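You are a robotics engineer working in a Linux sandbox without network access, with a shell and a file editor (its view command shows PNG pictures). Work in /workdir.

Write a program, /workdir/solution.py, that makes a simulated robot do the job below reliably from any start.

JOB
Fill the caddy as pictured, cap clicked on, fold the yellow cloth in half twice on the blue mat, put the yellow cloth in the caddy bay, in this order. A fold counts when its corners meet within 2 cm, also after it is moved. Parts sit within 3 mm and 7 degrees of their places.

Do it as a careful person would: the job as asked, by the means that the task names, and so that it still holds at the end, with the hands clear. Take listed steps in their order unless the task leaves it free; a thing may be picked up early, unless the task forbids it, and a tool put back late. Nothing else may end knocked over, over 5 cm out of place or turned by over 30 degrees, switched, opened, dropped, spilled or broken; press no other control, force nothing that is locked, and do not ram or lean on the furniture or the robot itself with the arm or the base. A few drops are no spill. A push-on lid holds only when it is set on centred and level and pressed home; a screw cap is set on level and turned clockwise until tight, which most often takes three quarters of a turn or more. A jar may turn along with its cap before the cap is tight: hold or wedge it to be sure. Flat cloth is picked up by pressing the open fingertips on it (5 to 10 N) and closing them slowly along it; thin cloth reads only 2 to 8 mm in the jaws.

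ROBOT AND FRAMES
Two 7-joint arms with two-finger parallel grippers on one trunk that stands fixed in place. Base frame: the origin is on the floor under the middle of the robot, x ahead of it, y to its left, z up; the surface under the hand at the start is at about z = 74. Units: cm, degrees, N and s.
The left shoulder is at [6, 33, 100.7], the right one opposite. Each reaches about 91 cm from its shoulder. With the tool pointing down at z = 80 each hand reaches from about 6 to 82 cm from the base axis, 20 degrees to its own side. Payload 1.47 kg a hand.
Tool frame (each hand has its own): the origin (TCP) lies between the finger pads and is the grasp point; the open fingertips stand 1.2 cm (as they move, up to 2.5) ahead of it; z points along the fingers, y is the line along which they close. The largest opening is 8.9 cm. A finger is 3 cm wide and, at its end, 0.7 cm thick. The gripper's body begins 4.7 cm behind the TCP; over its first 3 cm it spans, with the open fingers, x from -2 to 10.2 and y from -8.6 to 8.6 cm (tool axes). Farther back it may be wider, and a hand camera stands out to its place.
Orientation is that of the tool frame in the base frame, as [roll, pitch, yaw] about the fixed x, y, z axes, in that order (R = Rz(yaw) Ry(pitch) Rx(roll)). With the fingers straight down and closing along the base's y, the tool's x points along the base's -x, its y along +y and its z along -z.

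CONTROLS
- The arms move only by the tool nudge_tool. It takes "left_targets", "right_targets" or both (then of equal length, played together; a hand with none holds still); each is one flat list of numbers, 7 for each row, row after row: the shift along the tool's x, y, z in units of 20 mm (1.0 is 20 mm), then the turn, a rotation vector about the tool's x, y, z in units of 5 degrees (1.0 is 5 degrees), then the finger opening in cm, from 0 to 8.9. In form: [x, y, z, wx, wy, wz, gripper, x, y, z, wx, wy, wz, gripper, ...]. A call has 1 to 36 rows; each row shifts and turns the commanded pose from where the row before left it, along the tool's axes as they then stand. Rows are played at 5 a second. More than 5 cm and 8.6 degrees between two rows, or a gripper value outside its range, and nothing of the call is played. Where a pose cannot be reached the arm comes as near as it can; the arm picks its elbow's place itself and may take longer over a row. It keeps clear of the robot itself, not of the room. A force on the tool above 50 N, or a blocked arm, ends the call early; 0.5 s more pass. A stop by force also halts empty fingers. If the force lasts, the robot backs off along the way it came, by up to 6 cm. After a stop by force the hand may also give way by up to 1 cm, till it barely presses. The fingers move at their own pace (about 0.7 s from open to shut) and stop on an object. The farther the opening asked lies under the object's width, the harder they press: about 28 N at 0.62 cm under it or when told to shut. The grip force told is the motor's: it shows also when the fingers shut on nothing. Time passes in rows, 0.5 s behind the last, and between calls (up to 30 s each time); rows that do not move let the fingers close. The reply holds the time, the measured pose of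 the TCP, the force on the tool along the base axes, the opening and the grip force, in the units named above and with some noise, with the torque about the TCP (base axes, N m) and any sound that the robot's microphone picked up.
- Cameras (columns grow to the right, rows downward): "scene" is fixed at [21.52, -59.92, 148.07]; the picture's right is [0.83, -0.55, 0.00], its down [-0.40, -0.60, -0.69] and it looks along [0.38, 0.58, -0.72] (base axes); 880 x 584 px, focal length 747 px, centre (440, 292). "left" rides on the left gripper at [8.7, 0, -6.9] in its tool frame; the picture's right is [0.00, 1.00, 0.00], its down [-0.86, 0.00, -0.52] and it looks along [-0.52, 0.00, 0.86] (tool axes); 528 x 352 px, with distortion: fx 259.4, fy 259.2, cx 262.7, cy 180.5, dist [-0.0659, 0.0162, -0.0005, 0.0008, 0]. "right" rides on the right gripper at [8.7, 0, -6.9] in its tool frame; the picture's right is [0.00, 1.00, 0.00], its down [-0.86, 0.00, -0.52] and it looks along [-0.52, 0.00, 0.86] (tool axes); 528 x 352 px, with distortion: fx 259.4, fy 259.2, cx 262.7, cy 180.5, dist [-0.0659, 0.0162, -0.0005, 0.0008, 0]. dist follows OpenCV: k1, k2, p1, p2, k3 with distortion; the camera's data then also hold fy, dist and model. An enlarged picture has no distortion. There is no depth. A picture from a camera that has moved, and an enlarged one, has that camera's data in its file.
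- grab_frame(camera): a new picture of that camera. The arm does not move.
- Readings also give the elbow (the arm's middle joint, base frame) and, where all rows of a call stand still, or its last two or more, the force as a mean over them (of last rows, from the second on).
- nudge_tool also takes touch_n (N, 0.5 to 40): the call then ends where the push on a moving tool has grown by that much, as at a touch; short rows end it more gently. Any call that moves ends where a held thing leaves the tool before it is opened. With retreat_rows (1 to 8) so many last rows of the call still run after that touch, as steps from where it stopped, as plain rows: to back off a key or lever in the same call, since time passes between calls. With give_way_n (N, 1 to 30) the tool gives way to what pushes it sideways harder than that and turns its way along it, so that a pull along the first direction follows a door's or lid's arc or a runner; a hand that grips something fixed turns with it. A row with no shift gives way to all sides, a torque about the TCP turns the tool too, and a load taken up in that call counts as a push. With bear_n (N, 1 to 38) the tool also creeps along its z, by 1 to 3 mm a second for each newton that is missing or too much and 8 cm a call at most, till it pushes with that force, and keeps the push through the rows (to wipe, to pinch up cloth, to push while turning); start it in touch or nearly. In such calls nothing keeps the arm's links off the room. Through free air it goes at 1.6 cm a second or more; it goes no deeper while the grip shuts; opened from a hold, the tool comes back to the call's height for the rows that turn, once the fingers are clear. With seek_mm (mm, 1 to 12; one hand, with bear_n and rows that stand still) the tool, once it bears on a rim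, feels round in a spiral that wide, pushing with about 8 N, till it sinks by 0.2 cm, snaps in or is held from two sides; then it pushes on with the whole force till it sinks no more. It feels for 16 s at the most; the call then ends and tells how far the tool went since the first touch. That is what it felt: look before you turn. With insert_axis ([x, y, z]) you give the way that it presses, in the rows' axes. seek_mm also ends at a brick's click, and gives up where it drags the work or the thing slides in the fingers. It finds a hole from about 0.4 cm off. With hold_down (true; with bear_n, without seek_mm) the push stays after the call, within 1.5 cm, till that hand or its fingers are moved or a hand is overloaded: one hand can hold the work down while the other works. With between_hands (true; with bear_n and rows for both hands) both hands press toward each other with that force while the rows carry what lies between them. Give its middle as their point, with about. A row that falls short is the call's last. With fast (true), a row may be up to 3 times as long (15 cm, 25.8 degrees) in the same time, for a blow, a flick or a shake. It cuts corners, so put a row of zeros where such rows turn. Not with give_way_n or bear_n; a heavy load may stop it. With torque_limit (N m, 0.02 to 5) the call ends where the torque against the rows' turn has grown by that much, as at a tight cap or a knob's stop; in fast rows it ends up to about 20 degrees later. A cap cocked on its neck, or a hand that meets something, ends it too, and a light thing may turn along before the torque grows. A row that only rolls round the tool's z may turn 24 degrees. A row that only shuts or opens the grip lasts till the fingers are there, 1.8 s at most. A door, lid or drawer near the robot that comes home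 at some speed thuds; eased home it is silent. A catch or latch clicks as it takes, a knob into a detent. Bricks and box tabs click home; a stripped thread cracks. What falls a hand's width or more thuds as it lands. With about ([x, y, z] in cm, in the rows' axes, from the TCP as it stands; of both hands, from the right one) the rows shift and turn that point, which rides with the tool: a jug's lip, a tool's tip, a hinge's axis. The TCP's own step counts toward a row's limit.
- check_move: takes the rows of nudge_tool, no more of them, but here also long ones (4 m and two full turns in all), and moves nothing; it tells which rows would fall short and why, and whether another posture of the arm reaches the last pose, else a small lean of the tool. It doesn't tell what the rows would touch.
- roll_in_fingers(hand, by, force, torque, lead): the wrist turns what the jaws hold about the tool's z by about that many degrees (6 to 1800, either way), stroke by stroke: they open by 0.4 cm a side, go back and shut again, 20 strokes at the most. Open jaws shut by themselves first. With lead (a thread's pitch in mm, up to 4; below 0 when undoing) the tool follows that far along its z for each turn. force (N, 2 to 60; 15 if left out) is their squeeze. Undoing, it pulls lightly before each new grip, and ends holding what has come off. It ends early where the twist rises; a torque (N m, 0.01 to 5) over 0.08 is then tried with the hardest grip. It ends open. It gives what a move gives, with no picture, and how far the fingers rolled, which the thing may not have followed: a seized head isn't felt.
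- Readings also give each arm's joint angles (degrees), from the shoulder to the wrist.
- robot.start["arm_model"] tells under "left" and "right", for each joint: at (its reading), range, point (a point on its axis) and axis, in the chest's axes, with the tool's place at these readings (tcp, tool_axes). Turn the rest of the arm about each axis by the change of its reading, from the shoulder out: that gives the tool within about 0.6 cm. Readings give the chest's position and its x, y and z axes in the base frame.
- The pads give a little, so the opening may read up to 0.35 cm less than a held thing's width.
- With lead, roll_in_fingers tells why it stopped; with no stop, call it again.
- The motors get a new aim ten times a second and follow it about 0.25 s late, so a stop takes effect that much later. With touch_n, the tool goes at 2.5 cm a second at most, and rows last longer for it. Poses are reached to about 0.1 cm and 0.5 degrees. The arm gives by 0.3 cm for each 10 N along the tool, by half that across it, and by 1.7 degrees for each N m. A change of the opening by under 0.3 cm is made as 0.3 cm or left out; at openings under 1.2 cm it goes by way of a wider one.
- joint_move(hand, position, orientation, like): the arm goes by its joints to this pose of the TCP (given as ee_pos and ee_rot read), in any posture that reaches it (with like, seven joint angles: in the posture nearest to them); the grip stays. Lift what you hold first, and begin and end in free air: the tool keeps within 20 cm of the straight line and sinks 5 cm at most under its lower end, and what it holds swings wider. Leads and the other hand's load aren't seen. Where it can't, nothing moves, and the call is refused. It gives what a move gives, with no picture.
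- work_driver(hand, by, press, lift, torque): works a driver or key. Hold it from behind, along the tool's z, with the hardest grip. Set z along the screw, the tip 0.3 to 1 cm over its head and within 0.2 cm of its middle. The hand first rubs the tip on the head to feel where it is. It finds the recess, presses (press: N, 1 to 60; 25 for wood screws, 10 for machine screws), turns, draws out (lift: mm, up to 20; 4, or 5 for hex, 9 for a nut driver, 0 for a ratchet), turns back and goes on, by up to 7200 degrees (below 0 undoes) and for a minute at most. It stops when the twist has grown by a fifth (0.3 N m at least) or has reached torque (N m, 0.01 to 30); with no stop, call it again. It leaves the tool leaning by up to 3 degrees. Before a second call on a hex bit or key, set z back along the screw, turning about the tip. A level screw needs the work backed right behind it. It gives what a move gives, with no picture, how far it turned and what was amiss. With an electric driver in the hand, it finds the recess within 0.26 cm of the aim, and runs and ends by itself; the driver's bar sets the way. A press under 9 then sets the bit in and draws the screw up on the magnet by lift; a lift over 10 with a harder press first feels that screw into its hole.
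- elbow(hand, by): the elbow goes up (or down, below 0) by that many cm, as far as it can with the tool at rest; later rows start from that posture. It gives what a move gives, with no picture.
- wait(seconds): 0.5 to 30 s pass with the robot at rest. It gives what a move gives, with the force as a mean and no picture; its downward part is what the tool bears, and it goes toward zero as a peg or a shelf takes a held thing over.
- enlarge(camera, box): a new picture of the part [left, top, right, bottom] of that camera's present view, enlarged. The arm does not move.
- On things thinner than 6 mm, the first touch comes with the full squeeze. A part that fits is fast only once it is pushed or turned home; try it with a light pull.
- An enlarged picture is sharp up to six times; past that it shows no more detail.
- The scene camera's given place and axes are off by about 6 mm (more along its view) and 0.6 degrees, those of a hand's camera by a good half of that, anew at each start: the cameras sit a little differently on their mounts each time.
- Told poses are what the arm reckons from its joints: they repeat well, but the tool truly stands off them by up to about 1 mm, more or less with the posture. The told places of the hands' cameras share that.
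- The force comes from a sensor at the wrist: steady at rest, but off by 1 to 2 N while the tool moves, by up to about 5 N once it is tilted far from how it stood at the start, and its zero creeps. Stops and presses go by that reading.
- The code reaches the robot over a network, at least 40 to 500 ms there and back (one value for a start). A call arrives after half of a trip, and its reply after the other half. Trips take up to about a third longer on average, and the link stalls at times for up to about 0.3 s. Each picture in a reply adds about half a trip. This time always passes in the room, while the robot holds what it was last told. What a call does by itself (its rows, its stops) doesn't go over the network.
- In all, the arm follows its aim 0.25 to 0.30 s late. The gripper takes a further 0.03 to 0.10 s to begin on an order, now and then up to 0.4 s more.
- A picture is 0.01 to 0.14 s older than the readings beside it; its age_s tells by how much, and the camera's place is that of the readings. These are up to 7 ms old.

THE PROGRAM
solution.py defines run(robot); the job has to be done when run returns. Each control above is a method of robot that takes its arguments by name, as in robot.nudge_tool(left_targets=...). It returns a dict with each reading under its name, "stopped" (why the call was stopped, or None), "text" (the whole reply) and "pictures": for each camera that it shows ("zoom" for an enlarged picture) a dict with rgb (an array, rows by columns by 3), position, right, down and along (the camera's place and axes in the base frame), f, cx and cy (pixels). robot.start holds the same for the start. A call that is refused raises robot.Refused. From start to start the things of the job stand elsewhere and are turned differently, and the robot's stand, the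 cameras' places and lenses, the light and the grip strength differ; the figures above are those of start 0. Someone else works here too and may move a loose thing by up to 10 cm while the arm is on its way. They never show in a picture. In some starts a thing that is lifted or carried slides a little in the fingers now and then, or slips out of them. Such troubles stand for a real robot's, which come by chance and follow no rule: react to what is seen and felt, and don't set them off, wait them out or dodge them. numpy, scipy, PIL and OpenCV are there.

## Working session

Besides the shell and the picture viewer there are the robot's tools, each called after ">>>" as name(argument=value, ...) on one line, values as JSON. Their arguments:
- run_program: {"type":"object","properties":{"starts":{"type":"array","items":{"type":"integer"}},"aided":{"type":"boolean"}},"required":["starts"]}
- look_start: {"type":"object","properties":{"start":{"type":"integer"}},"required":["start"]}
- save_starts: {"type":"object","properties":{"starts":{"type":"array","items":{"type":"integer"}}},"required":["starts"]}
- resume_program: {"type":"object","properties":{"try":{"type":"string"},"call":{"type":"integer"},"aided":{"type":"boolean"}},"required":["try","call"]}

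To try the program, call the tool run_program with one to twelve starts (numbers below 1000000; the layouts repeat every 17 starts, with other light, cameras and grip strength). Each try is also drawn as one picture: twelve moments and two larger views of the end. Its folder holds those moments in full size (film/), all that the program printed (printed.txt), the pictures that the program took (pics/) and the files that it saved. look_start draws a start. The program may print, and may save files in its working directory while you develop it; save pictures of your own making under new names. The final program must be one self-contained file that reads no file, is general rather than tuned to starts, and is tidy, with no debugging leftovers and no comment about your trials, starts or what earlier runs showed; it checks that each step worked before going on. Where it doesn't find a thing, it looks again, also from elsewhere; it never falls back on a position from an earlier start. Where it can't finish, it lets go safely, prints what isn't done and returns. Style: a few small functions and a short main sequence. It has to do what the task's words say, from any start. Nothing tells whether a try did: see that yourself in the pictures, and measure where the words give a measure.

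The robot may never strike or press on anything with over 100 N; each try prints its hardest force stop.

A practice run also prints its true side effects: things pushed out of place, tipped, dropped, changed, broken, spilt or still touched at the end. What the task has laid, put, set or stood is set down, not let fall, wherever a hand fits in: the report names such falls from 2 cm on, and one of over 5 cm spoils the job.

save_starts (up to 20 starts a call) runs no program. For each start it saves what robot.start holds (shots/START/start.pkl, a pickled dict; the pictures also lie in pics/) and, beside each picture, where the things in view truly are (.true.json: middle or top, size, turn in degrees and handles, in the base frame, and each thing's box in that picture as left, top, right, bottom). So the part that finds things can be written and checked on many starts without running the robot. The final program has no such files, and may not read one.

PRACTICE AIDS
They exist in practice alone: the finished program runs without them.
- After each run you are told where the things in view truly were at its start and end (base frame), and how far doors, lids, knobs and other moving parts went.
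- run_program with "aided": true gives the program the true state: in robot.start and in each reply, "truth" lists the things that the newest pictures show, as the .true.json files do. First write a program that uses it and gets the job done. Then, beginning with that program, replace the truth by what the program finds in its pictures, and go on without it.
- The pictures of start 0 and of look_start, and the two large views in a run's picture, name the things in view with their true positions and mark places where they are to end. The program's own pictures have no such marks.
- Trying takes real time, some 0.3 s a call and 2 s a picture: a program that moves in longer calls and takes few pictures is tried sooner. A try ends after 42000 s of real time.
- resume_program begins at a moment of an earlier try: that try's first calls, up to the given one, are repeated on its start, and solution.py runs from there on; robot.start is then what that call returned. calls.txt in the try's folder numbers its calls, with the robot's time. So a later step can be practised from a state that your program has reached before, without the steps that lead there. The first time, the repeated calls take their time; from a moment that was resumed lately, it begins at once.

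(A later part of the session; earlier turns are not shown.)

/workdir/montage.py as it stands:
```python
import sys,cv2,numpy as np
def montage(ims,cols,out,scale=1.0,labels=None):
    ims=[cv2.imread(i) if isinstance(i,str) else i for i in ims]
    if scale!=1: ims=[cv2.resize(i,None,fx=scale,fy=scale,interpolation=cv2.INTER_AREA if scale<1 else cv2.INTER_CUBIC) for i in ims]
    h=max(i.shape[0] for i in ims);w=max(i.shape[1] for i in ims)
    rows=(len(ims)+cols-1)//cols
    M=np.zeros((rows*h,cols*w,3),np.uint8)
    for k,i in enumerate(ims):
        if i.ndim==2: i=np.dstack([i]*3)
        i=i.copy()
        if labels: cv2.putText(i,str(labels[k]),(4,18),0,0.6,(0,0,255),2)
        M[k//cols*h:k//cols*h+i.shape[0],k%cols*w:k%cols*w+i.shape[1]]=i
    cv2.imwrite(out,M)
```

View /workdir/tmp/a.png

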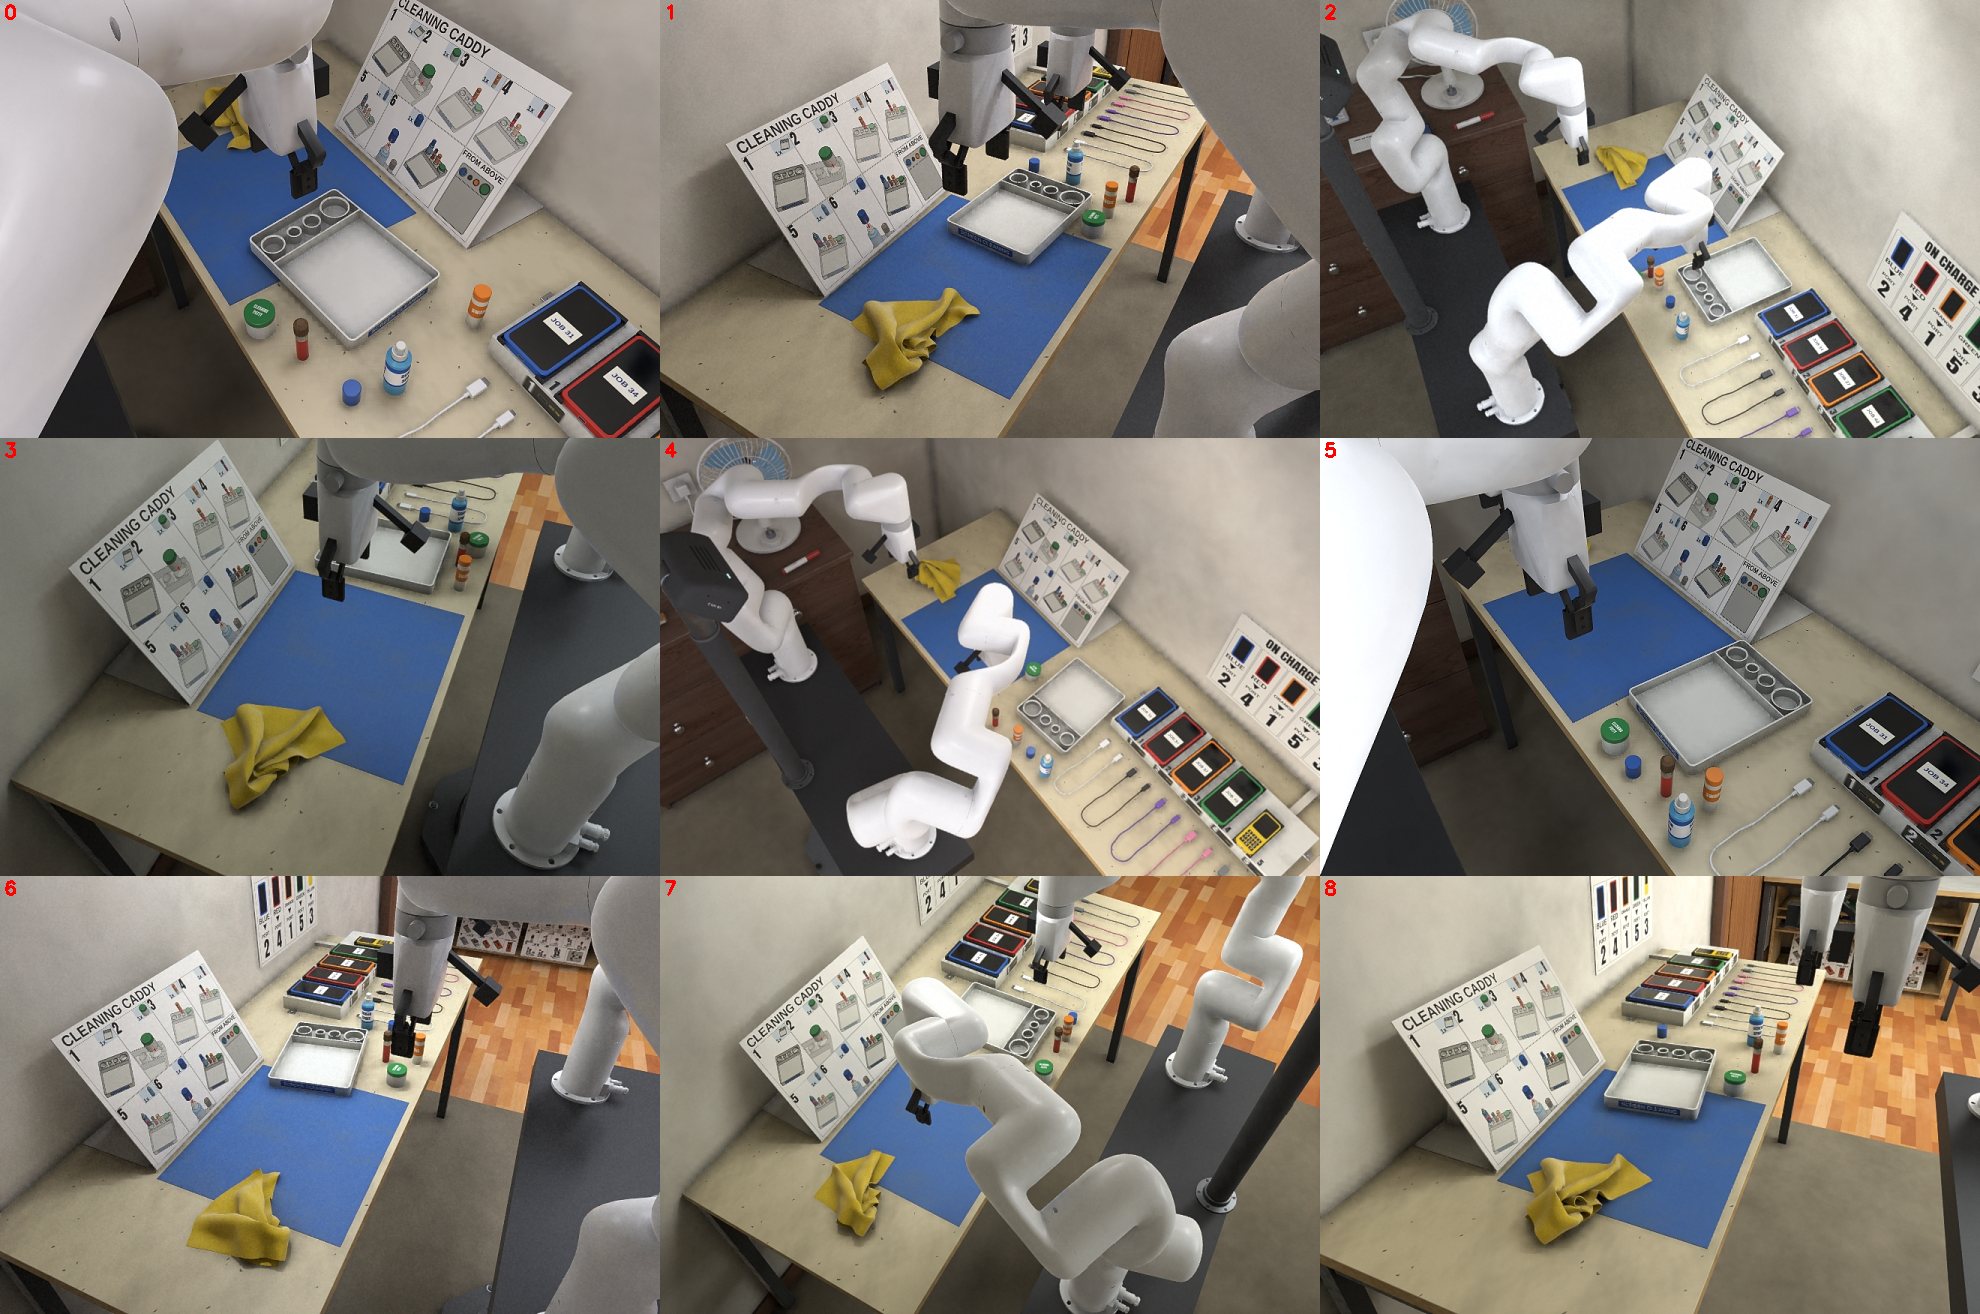

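View /workdir/tmp/b.png

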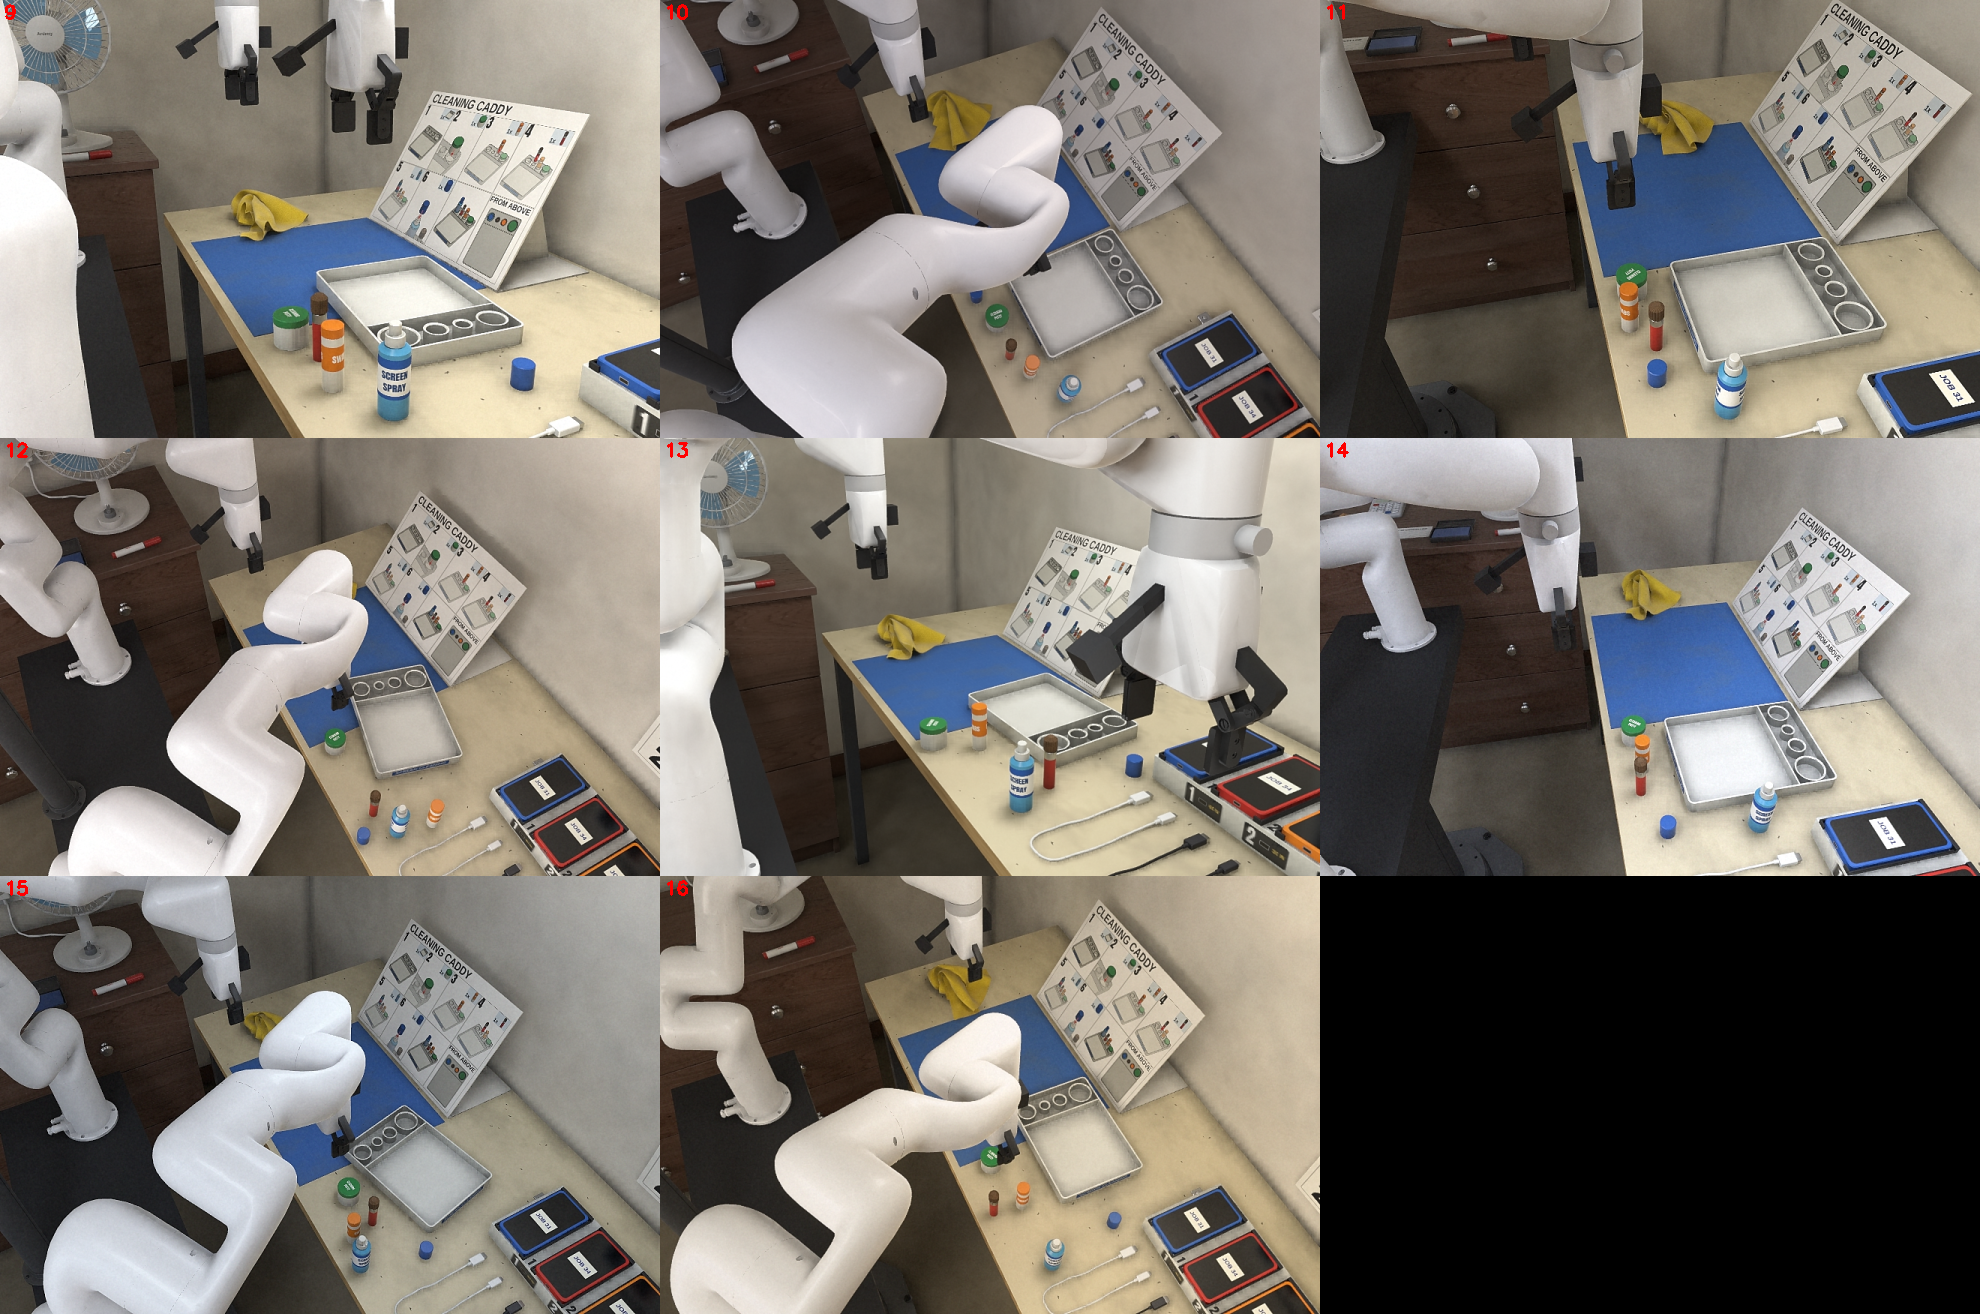

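```bash
cd /workdir; python3 -c "
from montage import *
montage([f'shots/{i}/pics/000_right.png' for i in range(0,16)],4,'tmp/a.png',0.9,list(range(0,16)))
montage([f'shots/{i}/pics/000_left.png' for i in range(0,16)],4,'tmp/b.png',0.9,list(range(0,16)))
"
cat > solution.py <<'E'
import cv2, numpy as np, pickle
def run(robot):
    print(robot.start.keys())
    print(robot.start.get('truth'))
    r=robot.enlarge(camera='scene', box=[80,100,380,380])
    print(r['text'])
    print({k:(v.shape if hasattr(v,'shape') and v.ndim>1 else v) for k,v in r['pictures']['zoom'].items()})
    r=robot.enlarge(camera='left', box=[250,80,450,280])
    print(r['text'])
    print({k:(v.shape if hasattr(v,'shape') and v.ndim>1 else v) for k,v in r['pictures']['zoom'].items()})
    r=robot.enlarge(camera='right', box=[0,0,528,352])
    print({k:(v.shape if hasattr(v,'shape') and v.ndim>1 else v) for k,v in r['pictures']['zoom'].items()})
    r=robot.nudge_tool(left_targets=[0,0,0.5,0,0,0,8.9])
    print(r['text'], r.keys(), r['pictures'].keys())
    r=robot.check_move(left_targets=[-30,0,0.5,0,0,0,8.9])
    print(r)
    print([m for m in dir(robot) if not m.startswith('_')])
    r=robot.grab_frame(camera='left')
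    print(r['text'], r.keys(), r['pictures'].keys())
E
```

```text
(no output)
```

View /workdir/tmp/a.png

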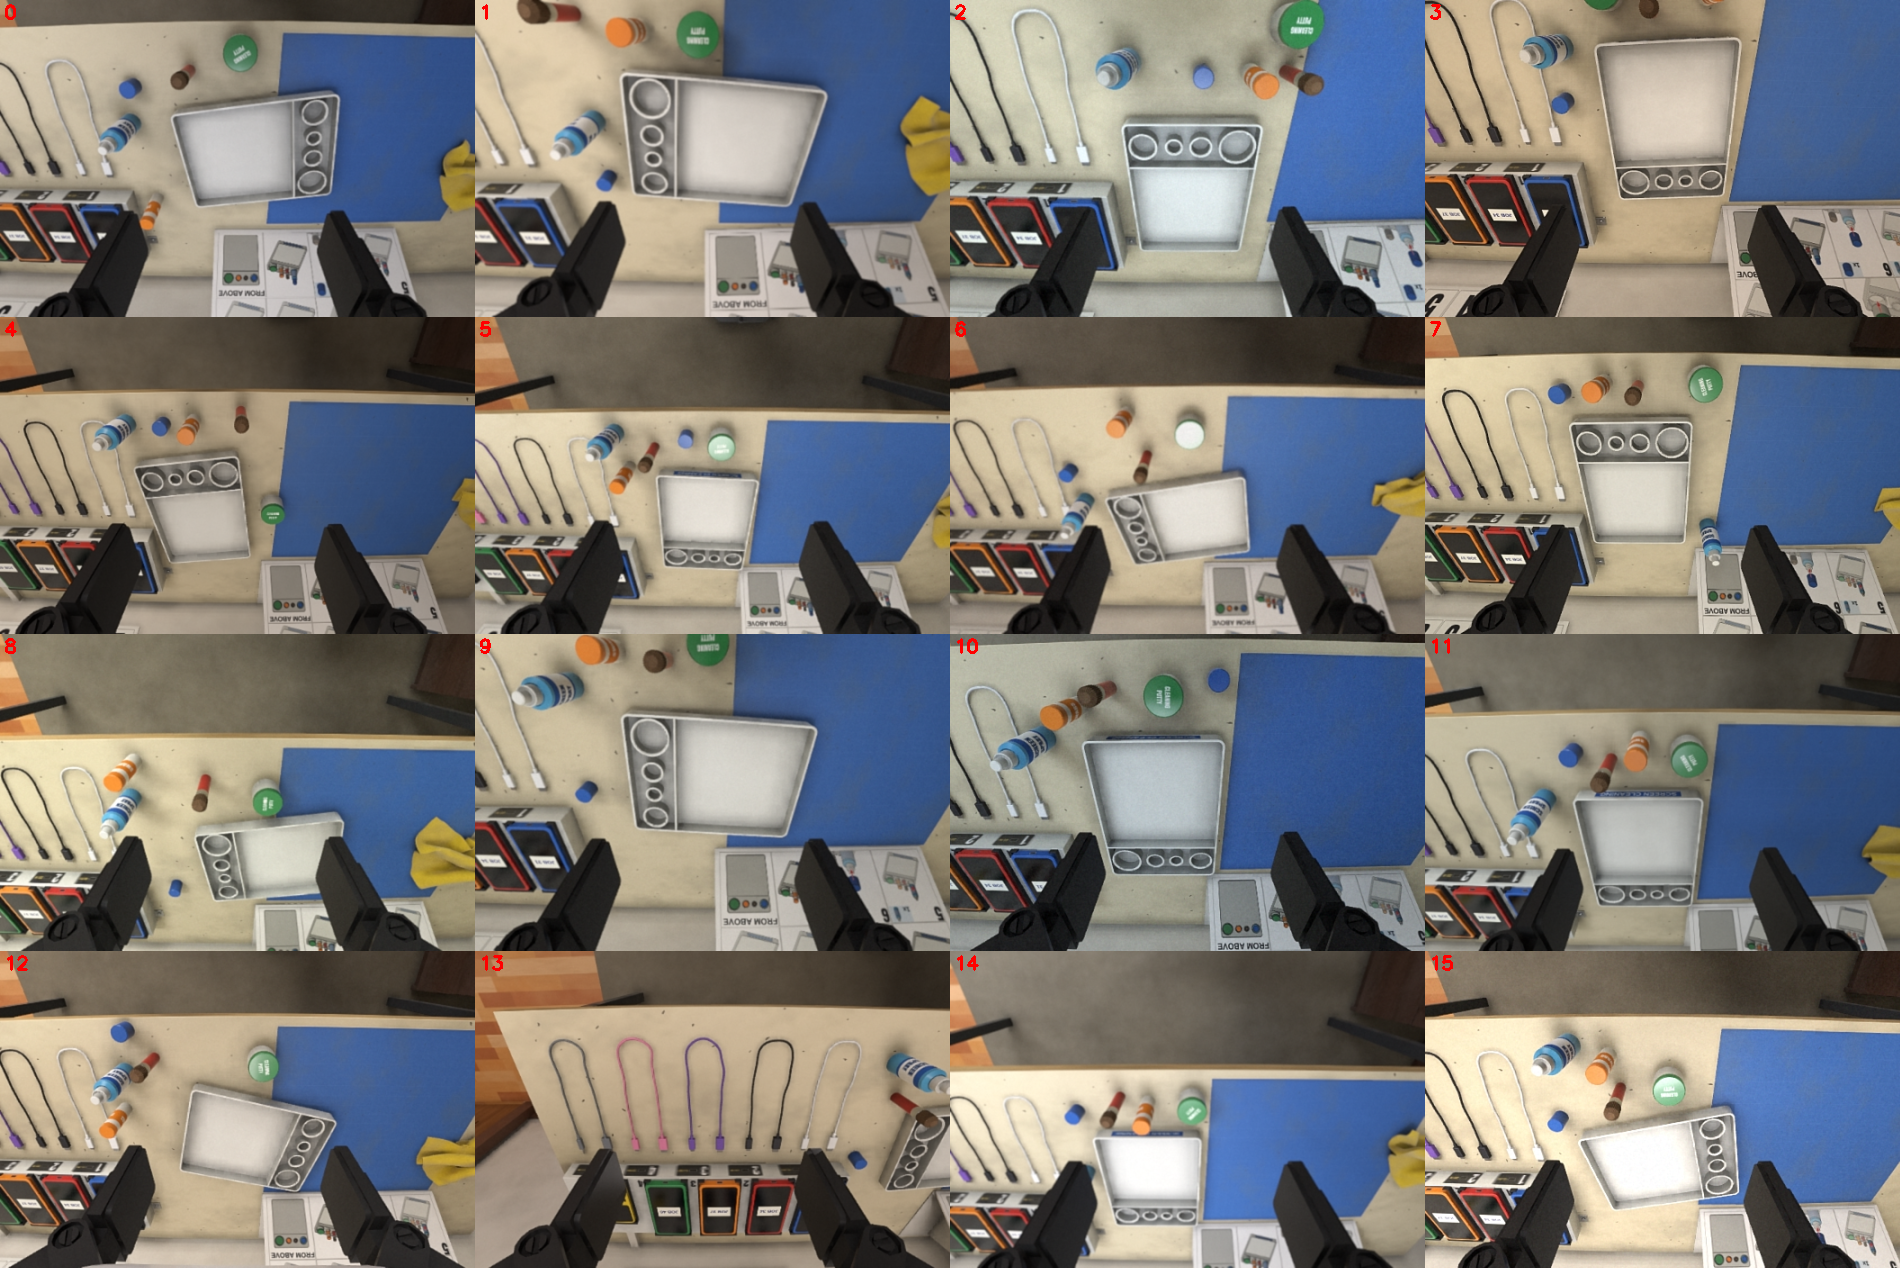

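View /workdir/tmp/b.png

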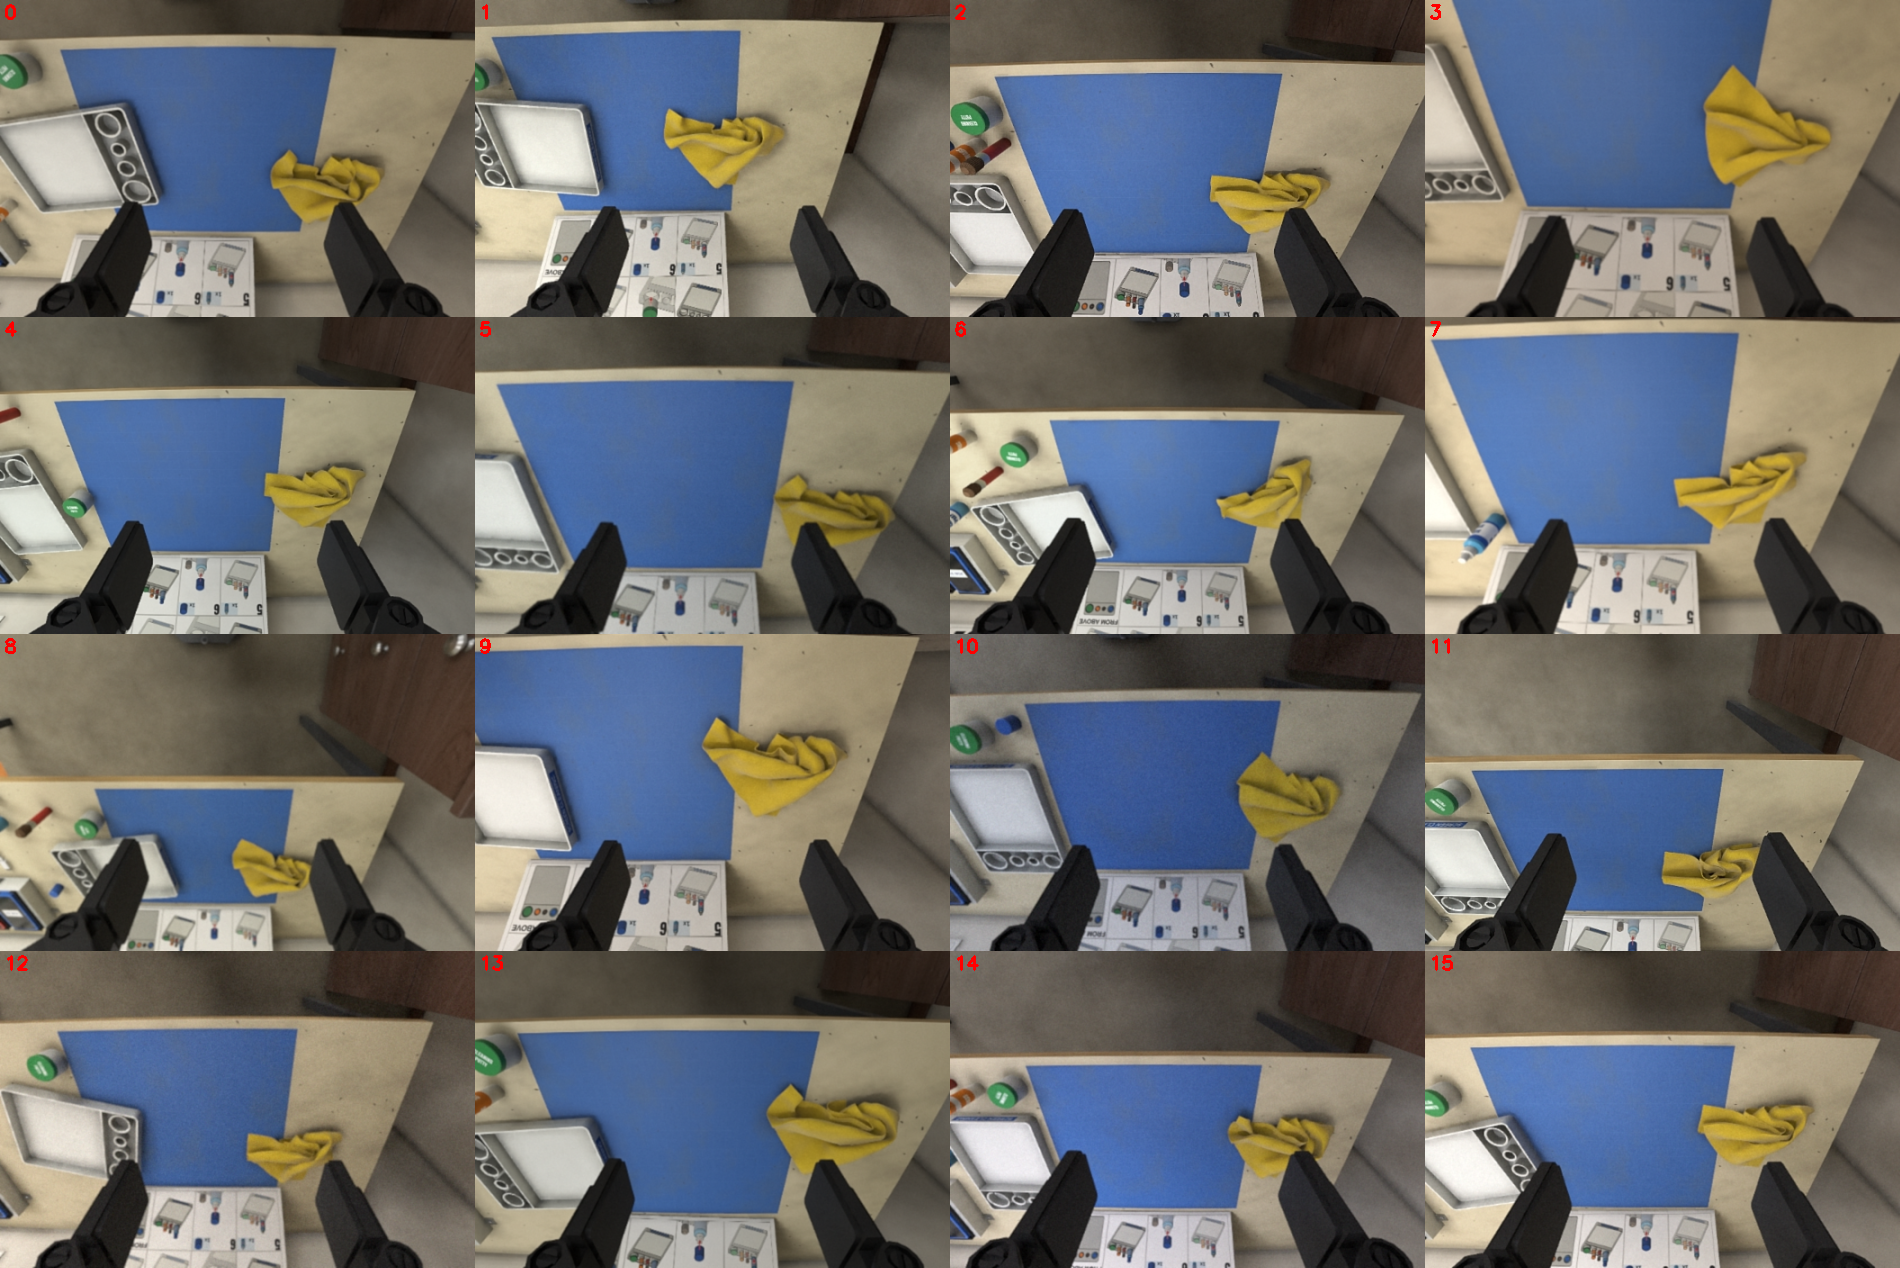

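>>> run_program(starts=[1], aided=true)

```text
start 1: the program ran to its end; ended at 1 s after 6 calls; force stops 0; side effects: none; picture: runs/002_start1/film.png
truly, at the start (base frame, cm): white caddy middle [51.6, -12.5, 75.4], turned 175.0 degrees; screen spray middle [48.1, -31.0, 79.3], turned -137.0 degrees; dust brush middle [34.2, -30.2, 78.4], turned -90.0 degrees; swab tube middle [36.2, -22.2, 78.0], turned -93.0 degrees; cleaning putty pot middle [36.6, -15.0, 76.1], turned -91.0 degrees; spray cap middle [58.1, -30.9, 75.4], turned 18.0 degrees; yellow cloth middle [50.4, 28.5, 75.8], its own corners [[53.9, 35.2, 74.5], [46.8, 30.5, 74.1], [43.9, 16.6, 74.2], [61.3, 29.4, 74.2]], 27% lying open; blue mat top [50.2, 8.5, 74.1], turned -90.0 degrees; caddy bay top [51.8, -9.0, 74.6], turned 175.0 degrees; wide white plug middle [54.0, -43.8, 74.4], turned -90.0 degrees; white charging lead middle [42.6, -46.5, 74.2]; caddy leaflet middle [79.6, 6.6, 87.3], turned -88.0 degrees; blue cased phone middle [68.2, -45.1, 78.9], turned -90.0 degrees; slim white plug middle [54.0, -49.2, 74.4], turned -90.0 degrees
truly, at the end (base frame, cm): white caddy middle [51.6, -12.5, 75.4], turned 175.0 degrees; screen spray middle [48.1, -31.0, 79.3], turned -137.0 degrees; dust brush middle [34.2, -30.2, 78.4], turned -90.0 degrees; swab tube middle [36.2, -22.2, 78.0], turned -93.0 degrees; cleaning putty pot middle [36.6, -15.0, 76.1], turned -91.0 degrees; spray cap middle [58.1, -30.9, 75.4], turned 18.0 degrees; yellow cloth middle [50.4, 28.5, 75.8], its own corners [[53.9, 35.2, 74.5], [46.8, 30.5, 74.1], [43.9, 16.6, 74.2], [61.3, 29.4, 74.2]], 27% lying open; blue mat top [50.2, 8.5, 74.1], turned -90.0 degrees; caddy bay top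 [51.8, -9.0, 74.6], turned 175.0 degrees; wide white plug middle [54.0, -43.8, 74.4], turned -90.0 degrees; white charging lead middle [42.6, -46.5, 74.2]; caddy leaflet middle [79.6, 6.6, 87.3], turned -88.0 degrees; blue cased phone middle [68.2, -45.1, 78.9], turned -90.0 degrees; slim white plug middle [54.0, -49.2, 74.4], turned -90.0 degrees

{'stopped': None, 'text': 'left hand would fall short: row 1 (row 1: joint 7 at its end (1 is at the shoulder); short by 29.3 cm and 0.0 degrees; no clear posture reaches the last pose from here)', 'left hand would fall short': 'row 1 (row 1: joint 7 at its end (1 is at the shoulder); short by 29.3 cm and 0.0 degrees; no clear posture reaches the last pose from here)', 'truth': [{'name': 'white caddy', 'centre': [51.6, -12.5, 75.4], 'size': [19.6, 26.6, 2.6], 'yaw': 175.0, 'tilt': 1, 'foot_top_z': [74.0, 76.9]}, {'name': 'screen spray', 'centre': [48.1, -31.0, 79.3], 'size': [3.4, 3.4, 10.6], 'yaw': -137.0, 'tilt': 0, 'foot_top_z': [74.0, 84.6]}, {'name': 'dust brush', 'centre': [34.2, -30.2, 78.4], 'size': [2.1, 2.1, 8.8], 'yaw': -90.0, 'tilt': 0, 'foot_top_z': [74.0, 82.8]}, {'name': 'swab tube', 'centre': [36.2, -22.2, 78.0], 'size': [2.6, 2.6, 8.0], 'yaw': -93.0, 'tilt': 0, 'foot_top_z': [74.0, 82.0]}, {'name': 'cleaning putty pot', 'centre': [36.6, -15.0, 76.1], 'size': [4.7, 4.7, 4.2], 'yaw': -91.0, 'tilt': 0, 'foot_top_z': [74.0, 78.2]}, {'name': 'spray cap', 'centre': [58.1, -30.9, 75.4], 'size': [2.6, 2.6, 2.8], 'yaw': 18.0, 'tilt': 0, 'foot_top_z': [74.0, 76.8]}, {'name': 'yellow cloth', 'centre': [50.4, 28.5, 75.8], 'corners': [[43.9, 16.6, 74.2], [49.1, 15.3, 75.3], [61.3, 29.4, 74.2], [47.7, 37.7, 74.9]], 'top_z': 80.0, 'own_corners': [[53.9, 35.2, 74.5], [46.8, 30.5, 74.1], [43.9, 16.6, 74.2], [61.3, 29.4, 74.2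]], 'lies_open': 0.27}, {'name': 'blue mat', 'top': [50.2, 8.5, 74.1], 'size': [41.0, 38.0], 'yaw': -90.0}, {'name': 'caddy bay', 'top': [51.8, -9.0, 74.6], 'size': [18.8, 18.8], 'yaw': 175.0}, {'name': 'wide white plug', 'centre': [54.0, -43.8, 74.4], 'size': [1.6, 0.9, 4.4], 'yaw': -90.0, 'tilt': 90, 'foot_top_z': [74.0, 74.9]}, {'name': 'white charging lead', 'centre': [42.6, -46.5, 74.2], 'corners': [[35.2, -44.3, 74.2], [35.2, -48.5, 74.2], [52.2, -49.2, 74.4], [51.9, -43.8, 74.4]], 'top_z': 74.4}, {'name': 'caddy leaflet', 'centre': [79.6, 6.6, 87.3], 'size': [42.0, 19.3, 26.5], 'yaw': -88.0, 'tilt': 0, 'foot_top_z': [74.0, 100.5]}, {'name': 'blue cased phone', 'centre': [68.2, -45.1, 78.9], 'size': [7.8, 16.4, 1.4], 'yaw': -90.0, 'tilt': 0, 'foot_top_z': [78.2, 79.6]}, {'name': 'slim white plug', 'centre': [54.0, -49.2, 74.4], 'size': [1.2, 0.8, 3.8], 'yaw': -90.0, 'tilt': 90, 'foot_top_z': [74.0, 74.8]}], 'pictures': {}}
['Refused', 'start']
taken dict_keys(['stopped', 'text', 'taken', 'truth', 'pictures']) dict_keys(['left'])
```

```bash
cd /workdir; ls -R runs; cut -c1-900 runs/002_start1/printed.txt | head -70; cat runs/002_start1/calls.txt
```

```text
runs:
002_start1

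runs/002_start1:
calls.txt
film
film.png
pics
printed.txt
solution.py

runs/002_start1/film:
00_0s.png
01_0s.png
02_0s.png
03_0s.png
04_0s.png
05_0s.png
06_1s.png
07_1s.png
08_1s.png
09_1s.png
10_1s.png
11_1s.png

runs/002_start1/pics:
000_left.json
000_left.png
000_right.json
000_right.png
000_scene.json
000_scene.png
001_zoom.json
001_zoom.png
002_zoom.json
002_zoom.png
003_zoom.json
003_zoom.png
006_left.json
006_left.png
dict_keys(['stopped', 'text', 'time', 'left_ee_pos', 'left_ee_rot', 'left_wrist_force', 'left_wrist_torque', 'left_gripper_width', 'left_finger_force', 'left_joint angles', 'left_elbow', 'right_ee_pos', 'right_ee_rot', 'right_wrist_force', 'right_wrist_torque', 'right_gripper_width', 'right_finger_force', 'right_joint angles', 'right_elbow', 'chest position', 'chest axes', 'truth', 'pictures', 'arm_model'])
[{'name': 'white caddy', 'centre': [51.6, -12.5, 75.4], 'size': [19.6, 26.6, 2.6], 'yaw': 175.0, 'tilt': 1, 'foot_top_z': [74.0, 76.9]}, {'name': 'screen spray', 'centre': [48.1, -31.0, 79.3], 'size': [3.4, 3.4, 10.6], 'yaw': -137.0, 'tilt': 0, 'foot_top_z': [74.0, 84.6]}, {'name': 'dust brush', 'centre': [34.2, -30.2, 78.4], 'size': [2.1, 2.1, 8.8], 'yaw': -90.0, 'tilt': 0, 'foot_top_z': [74.0, 82.8]}, {'name': 'swab tube', 'centre': [36.2, -22.2, 78.0], 'size': [2.6, 2.6, 8.0], 'yaw': -93.0, 'tilt': 0, 'foot_top_z': [74.0, 82.0]}, {'name': 'cleaning putty pot', 'centre': [36.6, -15.0, 76.1], 'size': [4.7, 4.7, 4.2], 'yaw': -91.0, 'tilt': 0, 'foot_top_z': [74.0, 78.2]}, {'name': 'spray cap', 'centre': [58.1, -30.9, 75.4], 'size': [2.6, 2.6, 2.8], 'yaw': 18.0, 'tilt': 0, 'foot_top_z': [74.0, 76.8]}, {'name': 'yellow cloth', 'centre': [50.4, 28.5, 75.8], 'corners': [[43.9, 16.6, 74.2], [4
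2.09 times; it has an f, cx and cy of its own
{'position': array([  6.7 ,  75.97, 143.05]), 'right': array([-0.8621, -0.5067,  0.    ]), 'down': array([-0.2958,  0.5033, -0.8119]), 'along': array([ 0.4114, -0.7   , -0.5838]), 'f': 1579.6, 'cx': 878.0, 'cy': 400.5, 'age_s': 0.028, 'rgb': (584, 880, 3)}
1.70 times; it has an f, cx and cy of its own
{'position': array([ 30.77,  24.24, 115.16]), 'right': array([ 0.0013,  1.    , -0.0012]), 'down': array([ 8.564e-01, -5.000e-04,  5.163e-01]), 'along': array([ 0.5163, -0.0017, -0.8564]), 'f': 441.5, 'cx': 109.3, 'cy': 177.5, 'age_s': 0.031, 'rgb': (354, 528, 3)}
{'position': array([ 35.6 , -13.61, 106.33]), 'right': array([1.0e-04, 1.0e+00, 2.5e-03]), 'down': array([ 0.8546, -0.0013,  0.5192]), 'along': array([ 0.5193,  0.0022, -0.8546]), 'f': 242.3, 'cx': 263.4, 'cy': 181.1, 'age_s': 0.029, 'rgb': (354, 528, 3)}
time: 1.1
left_ee_pos: [39.44, 24.19, 107.32]
left_ee_rot: [-179.9, -0.1, 179.9]
left_wrist_force: [0.1, 0.0, 0.1]
left_wrist_torque: [0.0, 0.02, 0.0]
left_gripper_width: 8.87
left_finger_force: 0.0
left_joint angles: [35.4, -27.0, -16.0, 124.1, -7.1, 82.2, -158.1]
left_elbow: [-0.31, 39.3, 129.1]
right_ee_pos: [44.3, -13.6, 99.32]
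right_ee_rot: [179.9, 0.1, 180.0]
right_wrist_force: [-0.1, -0.1, 0.1]
right_wrist_torque: [0.01, -0.02, 0.0]
right_gripper_width: 8.87
right_finger_force: 0.1
right_joint angles: [52.6, -9.6, -24.2, 122.0, -4.2, 66.6, -149.6]
right_elbow: [7.61, -34.41, 130.4]
left joints allow a turn about the tool's z of: [20.0, -360.0]
chest position: [0.0, -0.01, 100.7]
chest axes: [[1.0, 0.0, 0.0], [0.0, 1.0, 0.0], [0.0, 0.0, 1.0]] dict_keys(['stopped', 'text', 'time', 'left_ee_pos', 'left_ee_rot', 'left_wrist_force', 'left_wrist_torque', 'left_gripper_width', 'left_finger_force', 'left_joint angles', 'left_elbow', 'right_ee_pos', 'right_ee_rot', 'right_wrist_force', 'right_wrist_torque', 'right_gripper_width', 'right_finger_force', 'right_joint angles', 'right_elbow', "left joints allow a turn about the tool's z of", 'chest position', 'chest axes', 'truth', 'pictures']) dict_keys([])
{'stopped': None, 'text': 'left hand would fall short: row 1 (row 1: joint 7 at its end (1 is at the shoulder); short by 29.3 cm and 0.0 degrees; no clear posture reaches the last pose from here)', 'left hand would fall short': 'row 1 (row 1: joint 7 at its end (1 is at the shoulder); short by 29.3 cm and 0.0 degrees; no clear posture reaches the last pose from here)', 'truth': [{'name': 'white caddy', 'centre': [51.6, -12.5, 75.4], 'size': [19.6, 26.6, 2.6], 'yaw': 175.0, 'tilt': 1, 'foot_top_z': [74.0, 76.9]}, {'name': 'screen spray', 'centre': [48.1, -31.0, 79.3], 'size': [3.4, 3.4, 10.6], 'yaw': -137.0, 'tilt': 0, 'foot_top_z': [74.0, 84.6]}, {'name': 'dust brush', 'centre': [34.2, -30.2, 78.4], 'size': [2.1, 2.1, 8.8], 'yaw': -90.0, 'tilt': 0, 'foot_top_z': [74.0, 82.8]}, {'name': 'swab tube', 'centre': [36.2, -22.2, 78.0], 'size': [2.6, 2.6, 8.0], 'yaw': -93.0, 'tilt': 0, 'foot_top
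['Refused', 'start']
taken dict_keys(['stopped', 'text', 'taken', 'truth', 'pictures']) dict_keys(['left'])
1 0.1 s enlarge
2 0.2 s enlarge
3 0.3 s enlarge
4 1.1 s nudge_tool
5 1.1 s check_move
6 1.2 s grab_frame
```

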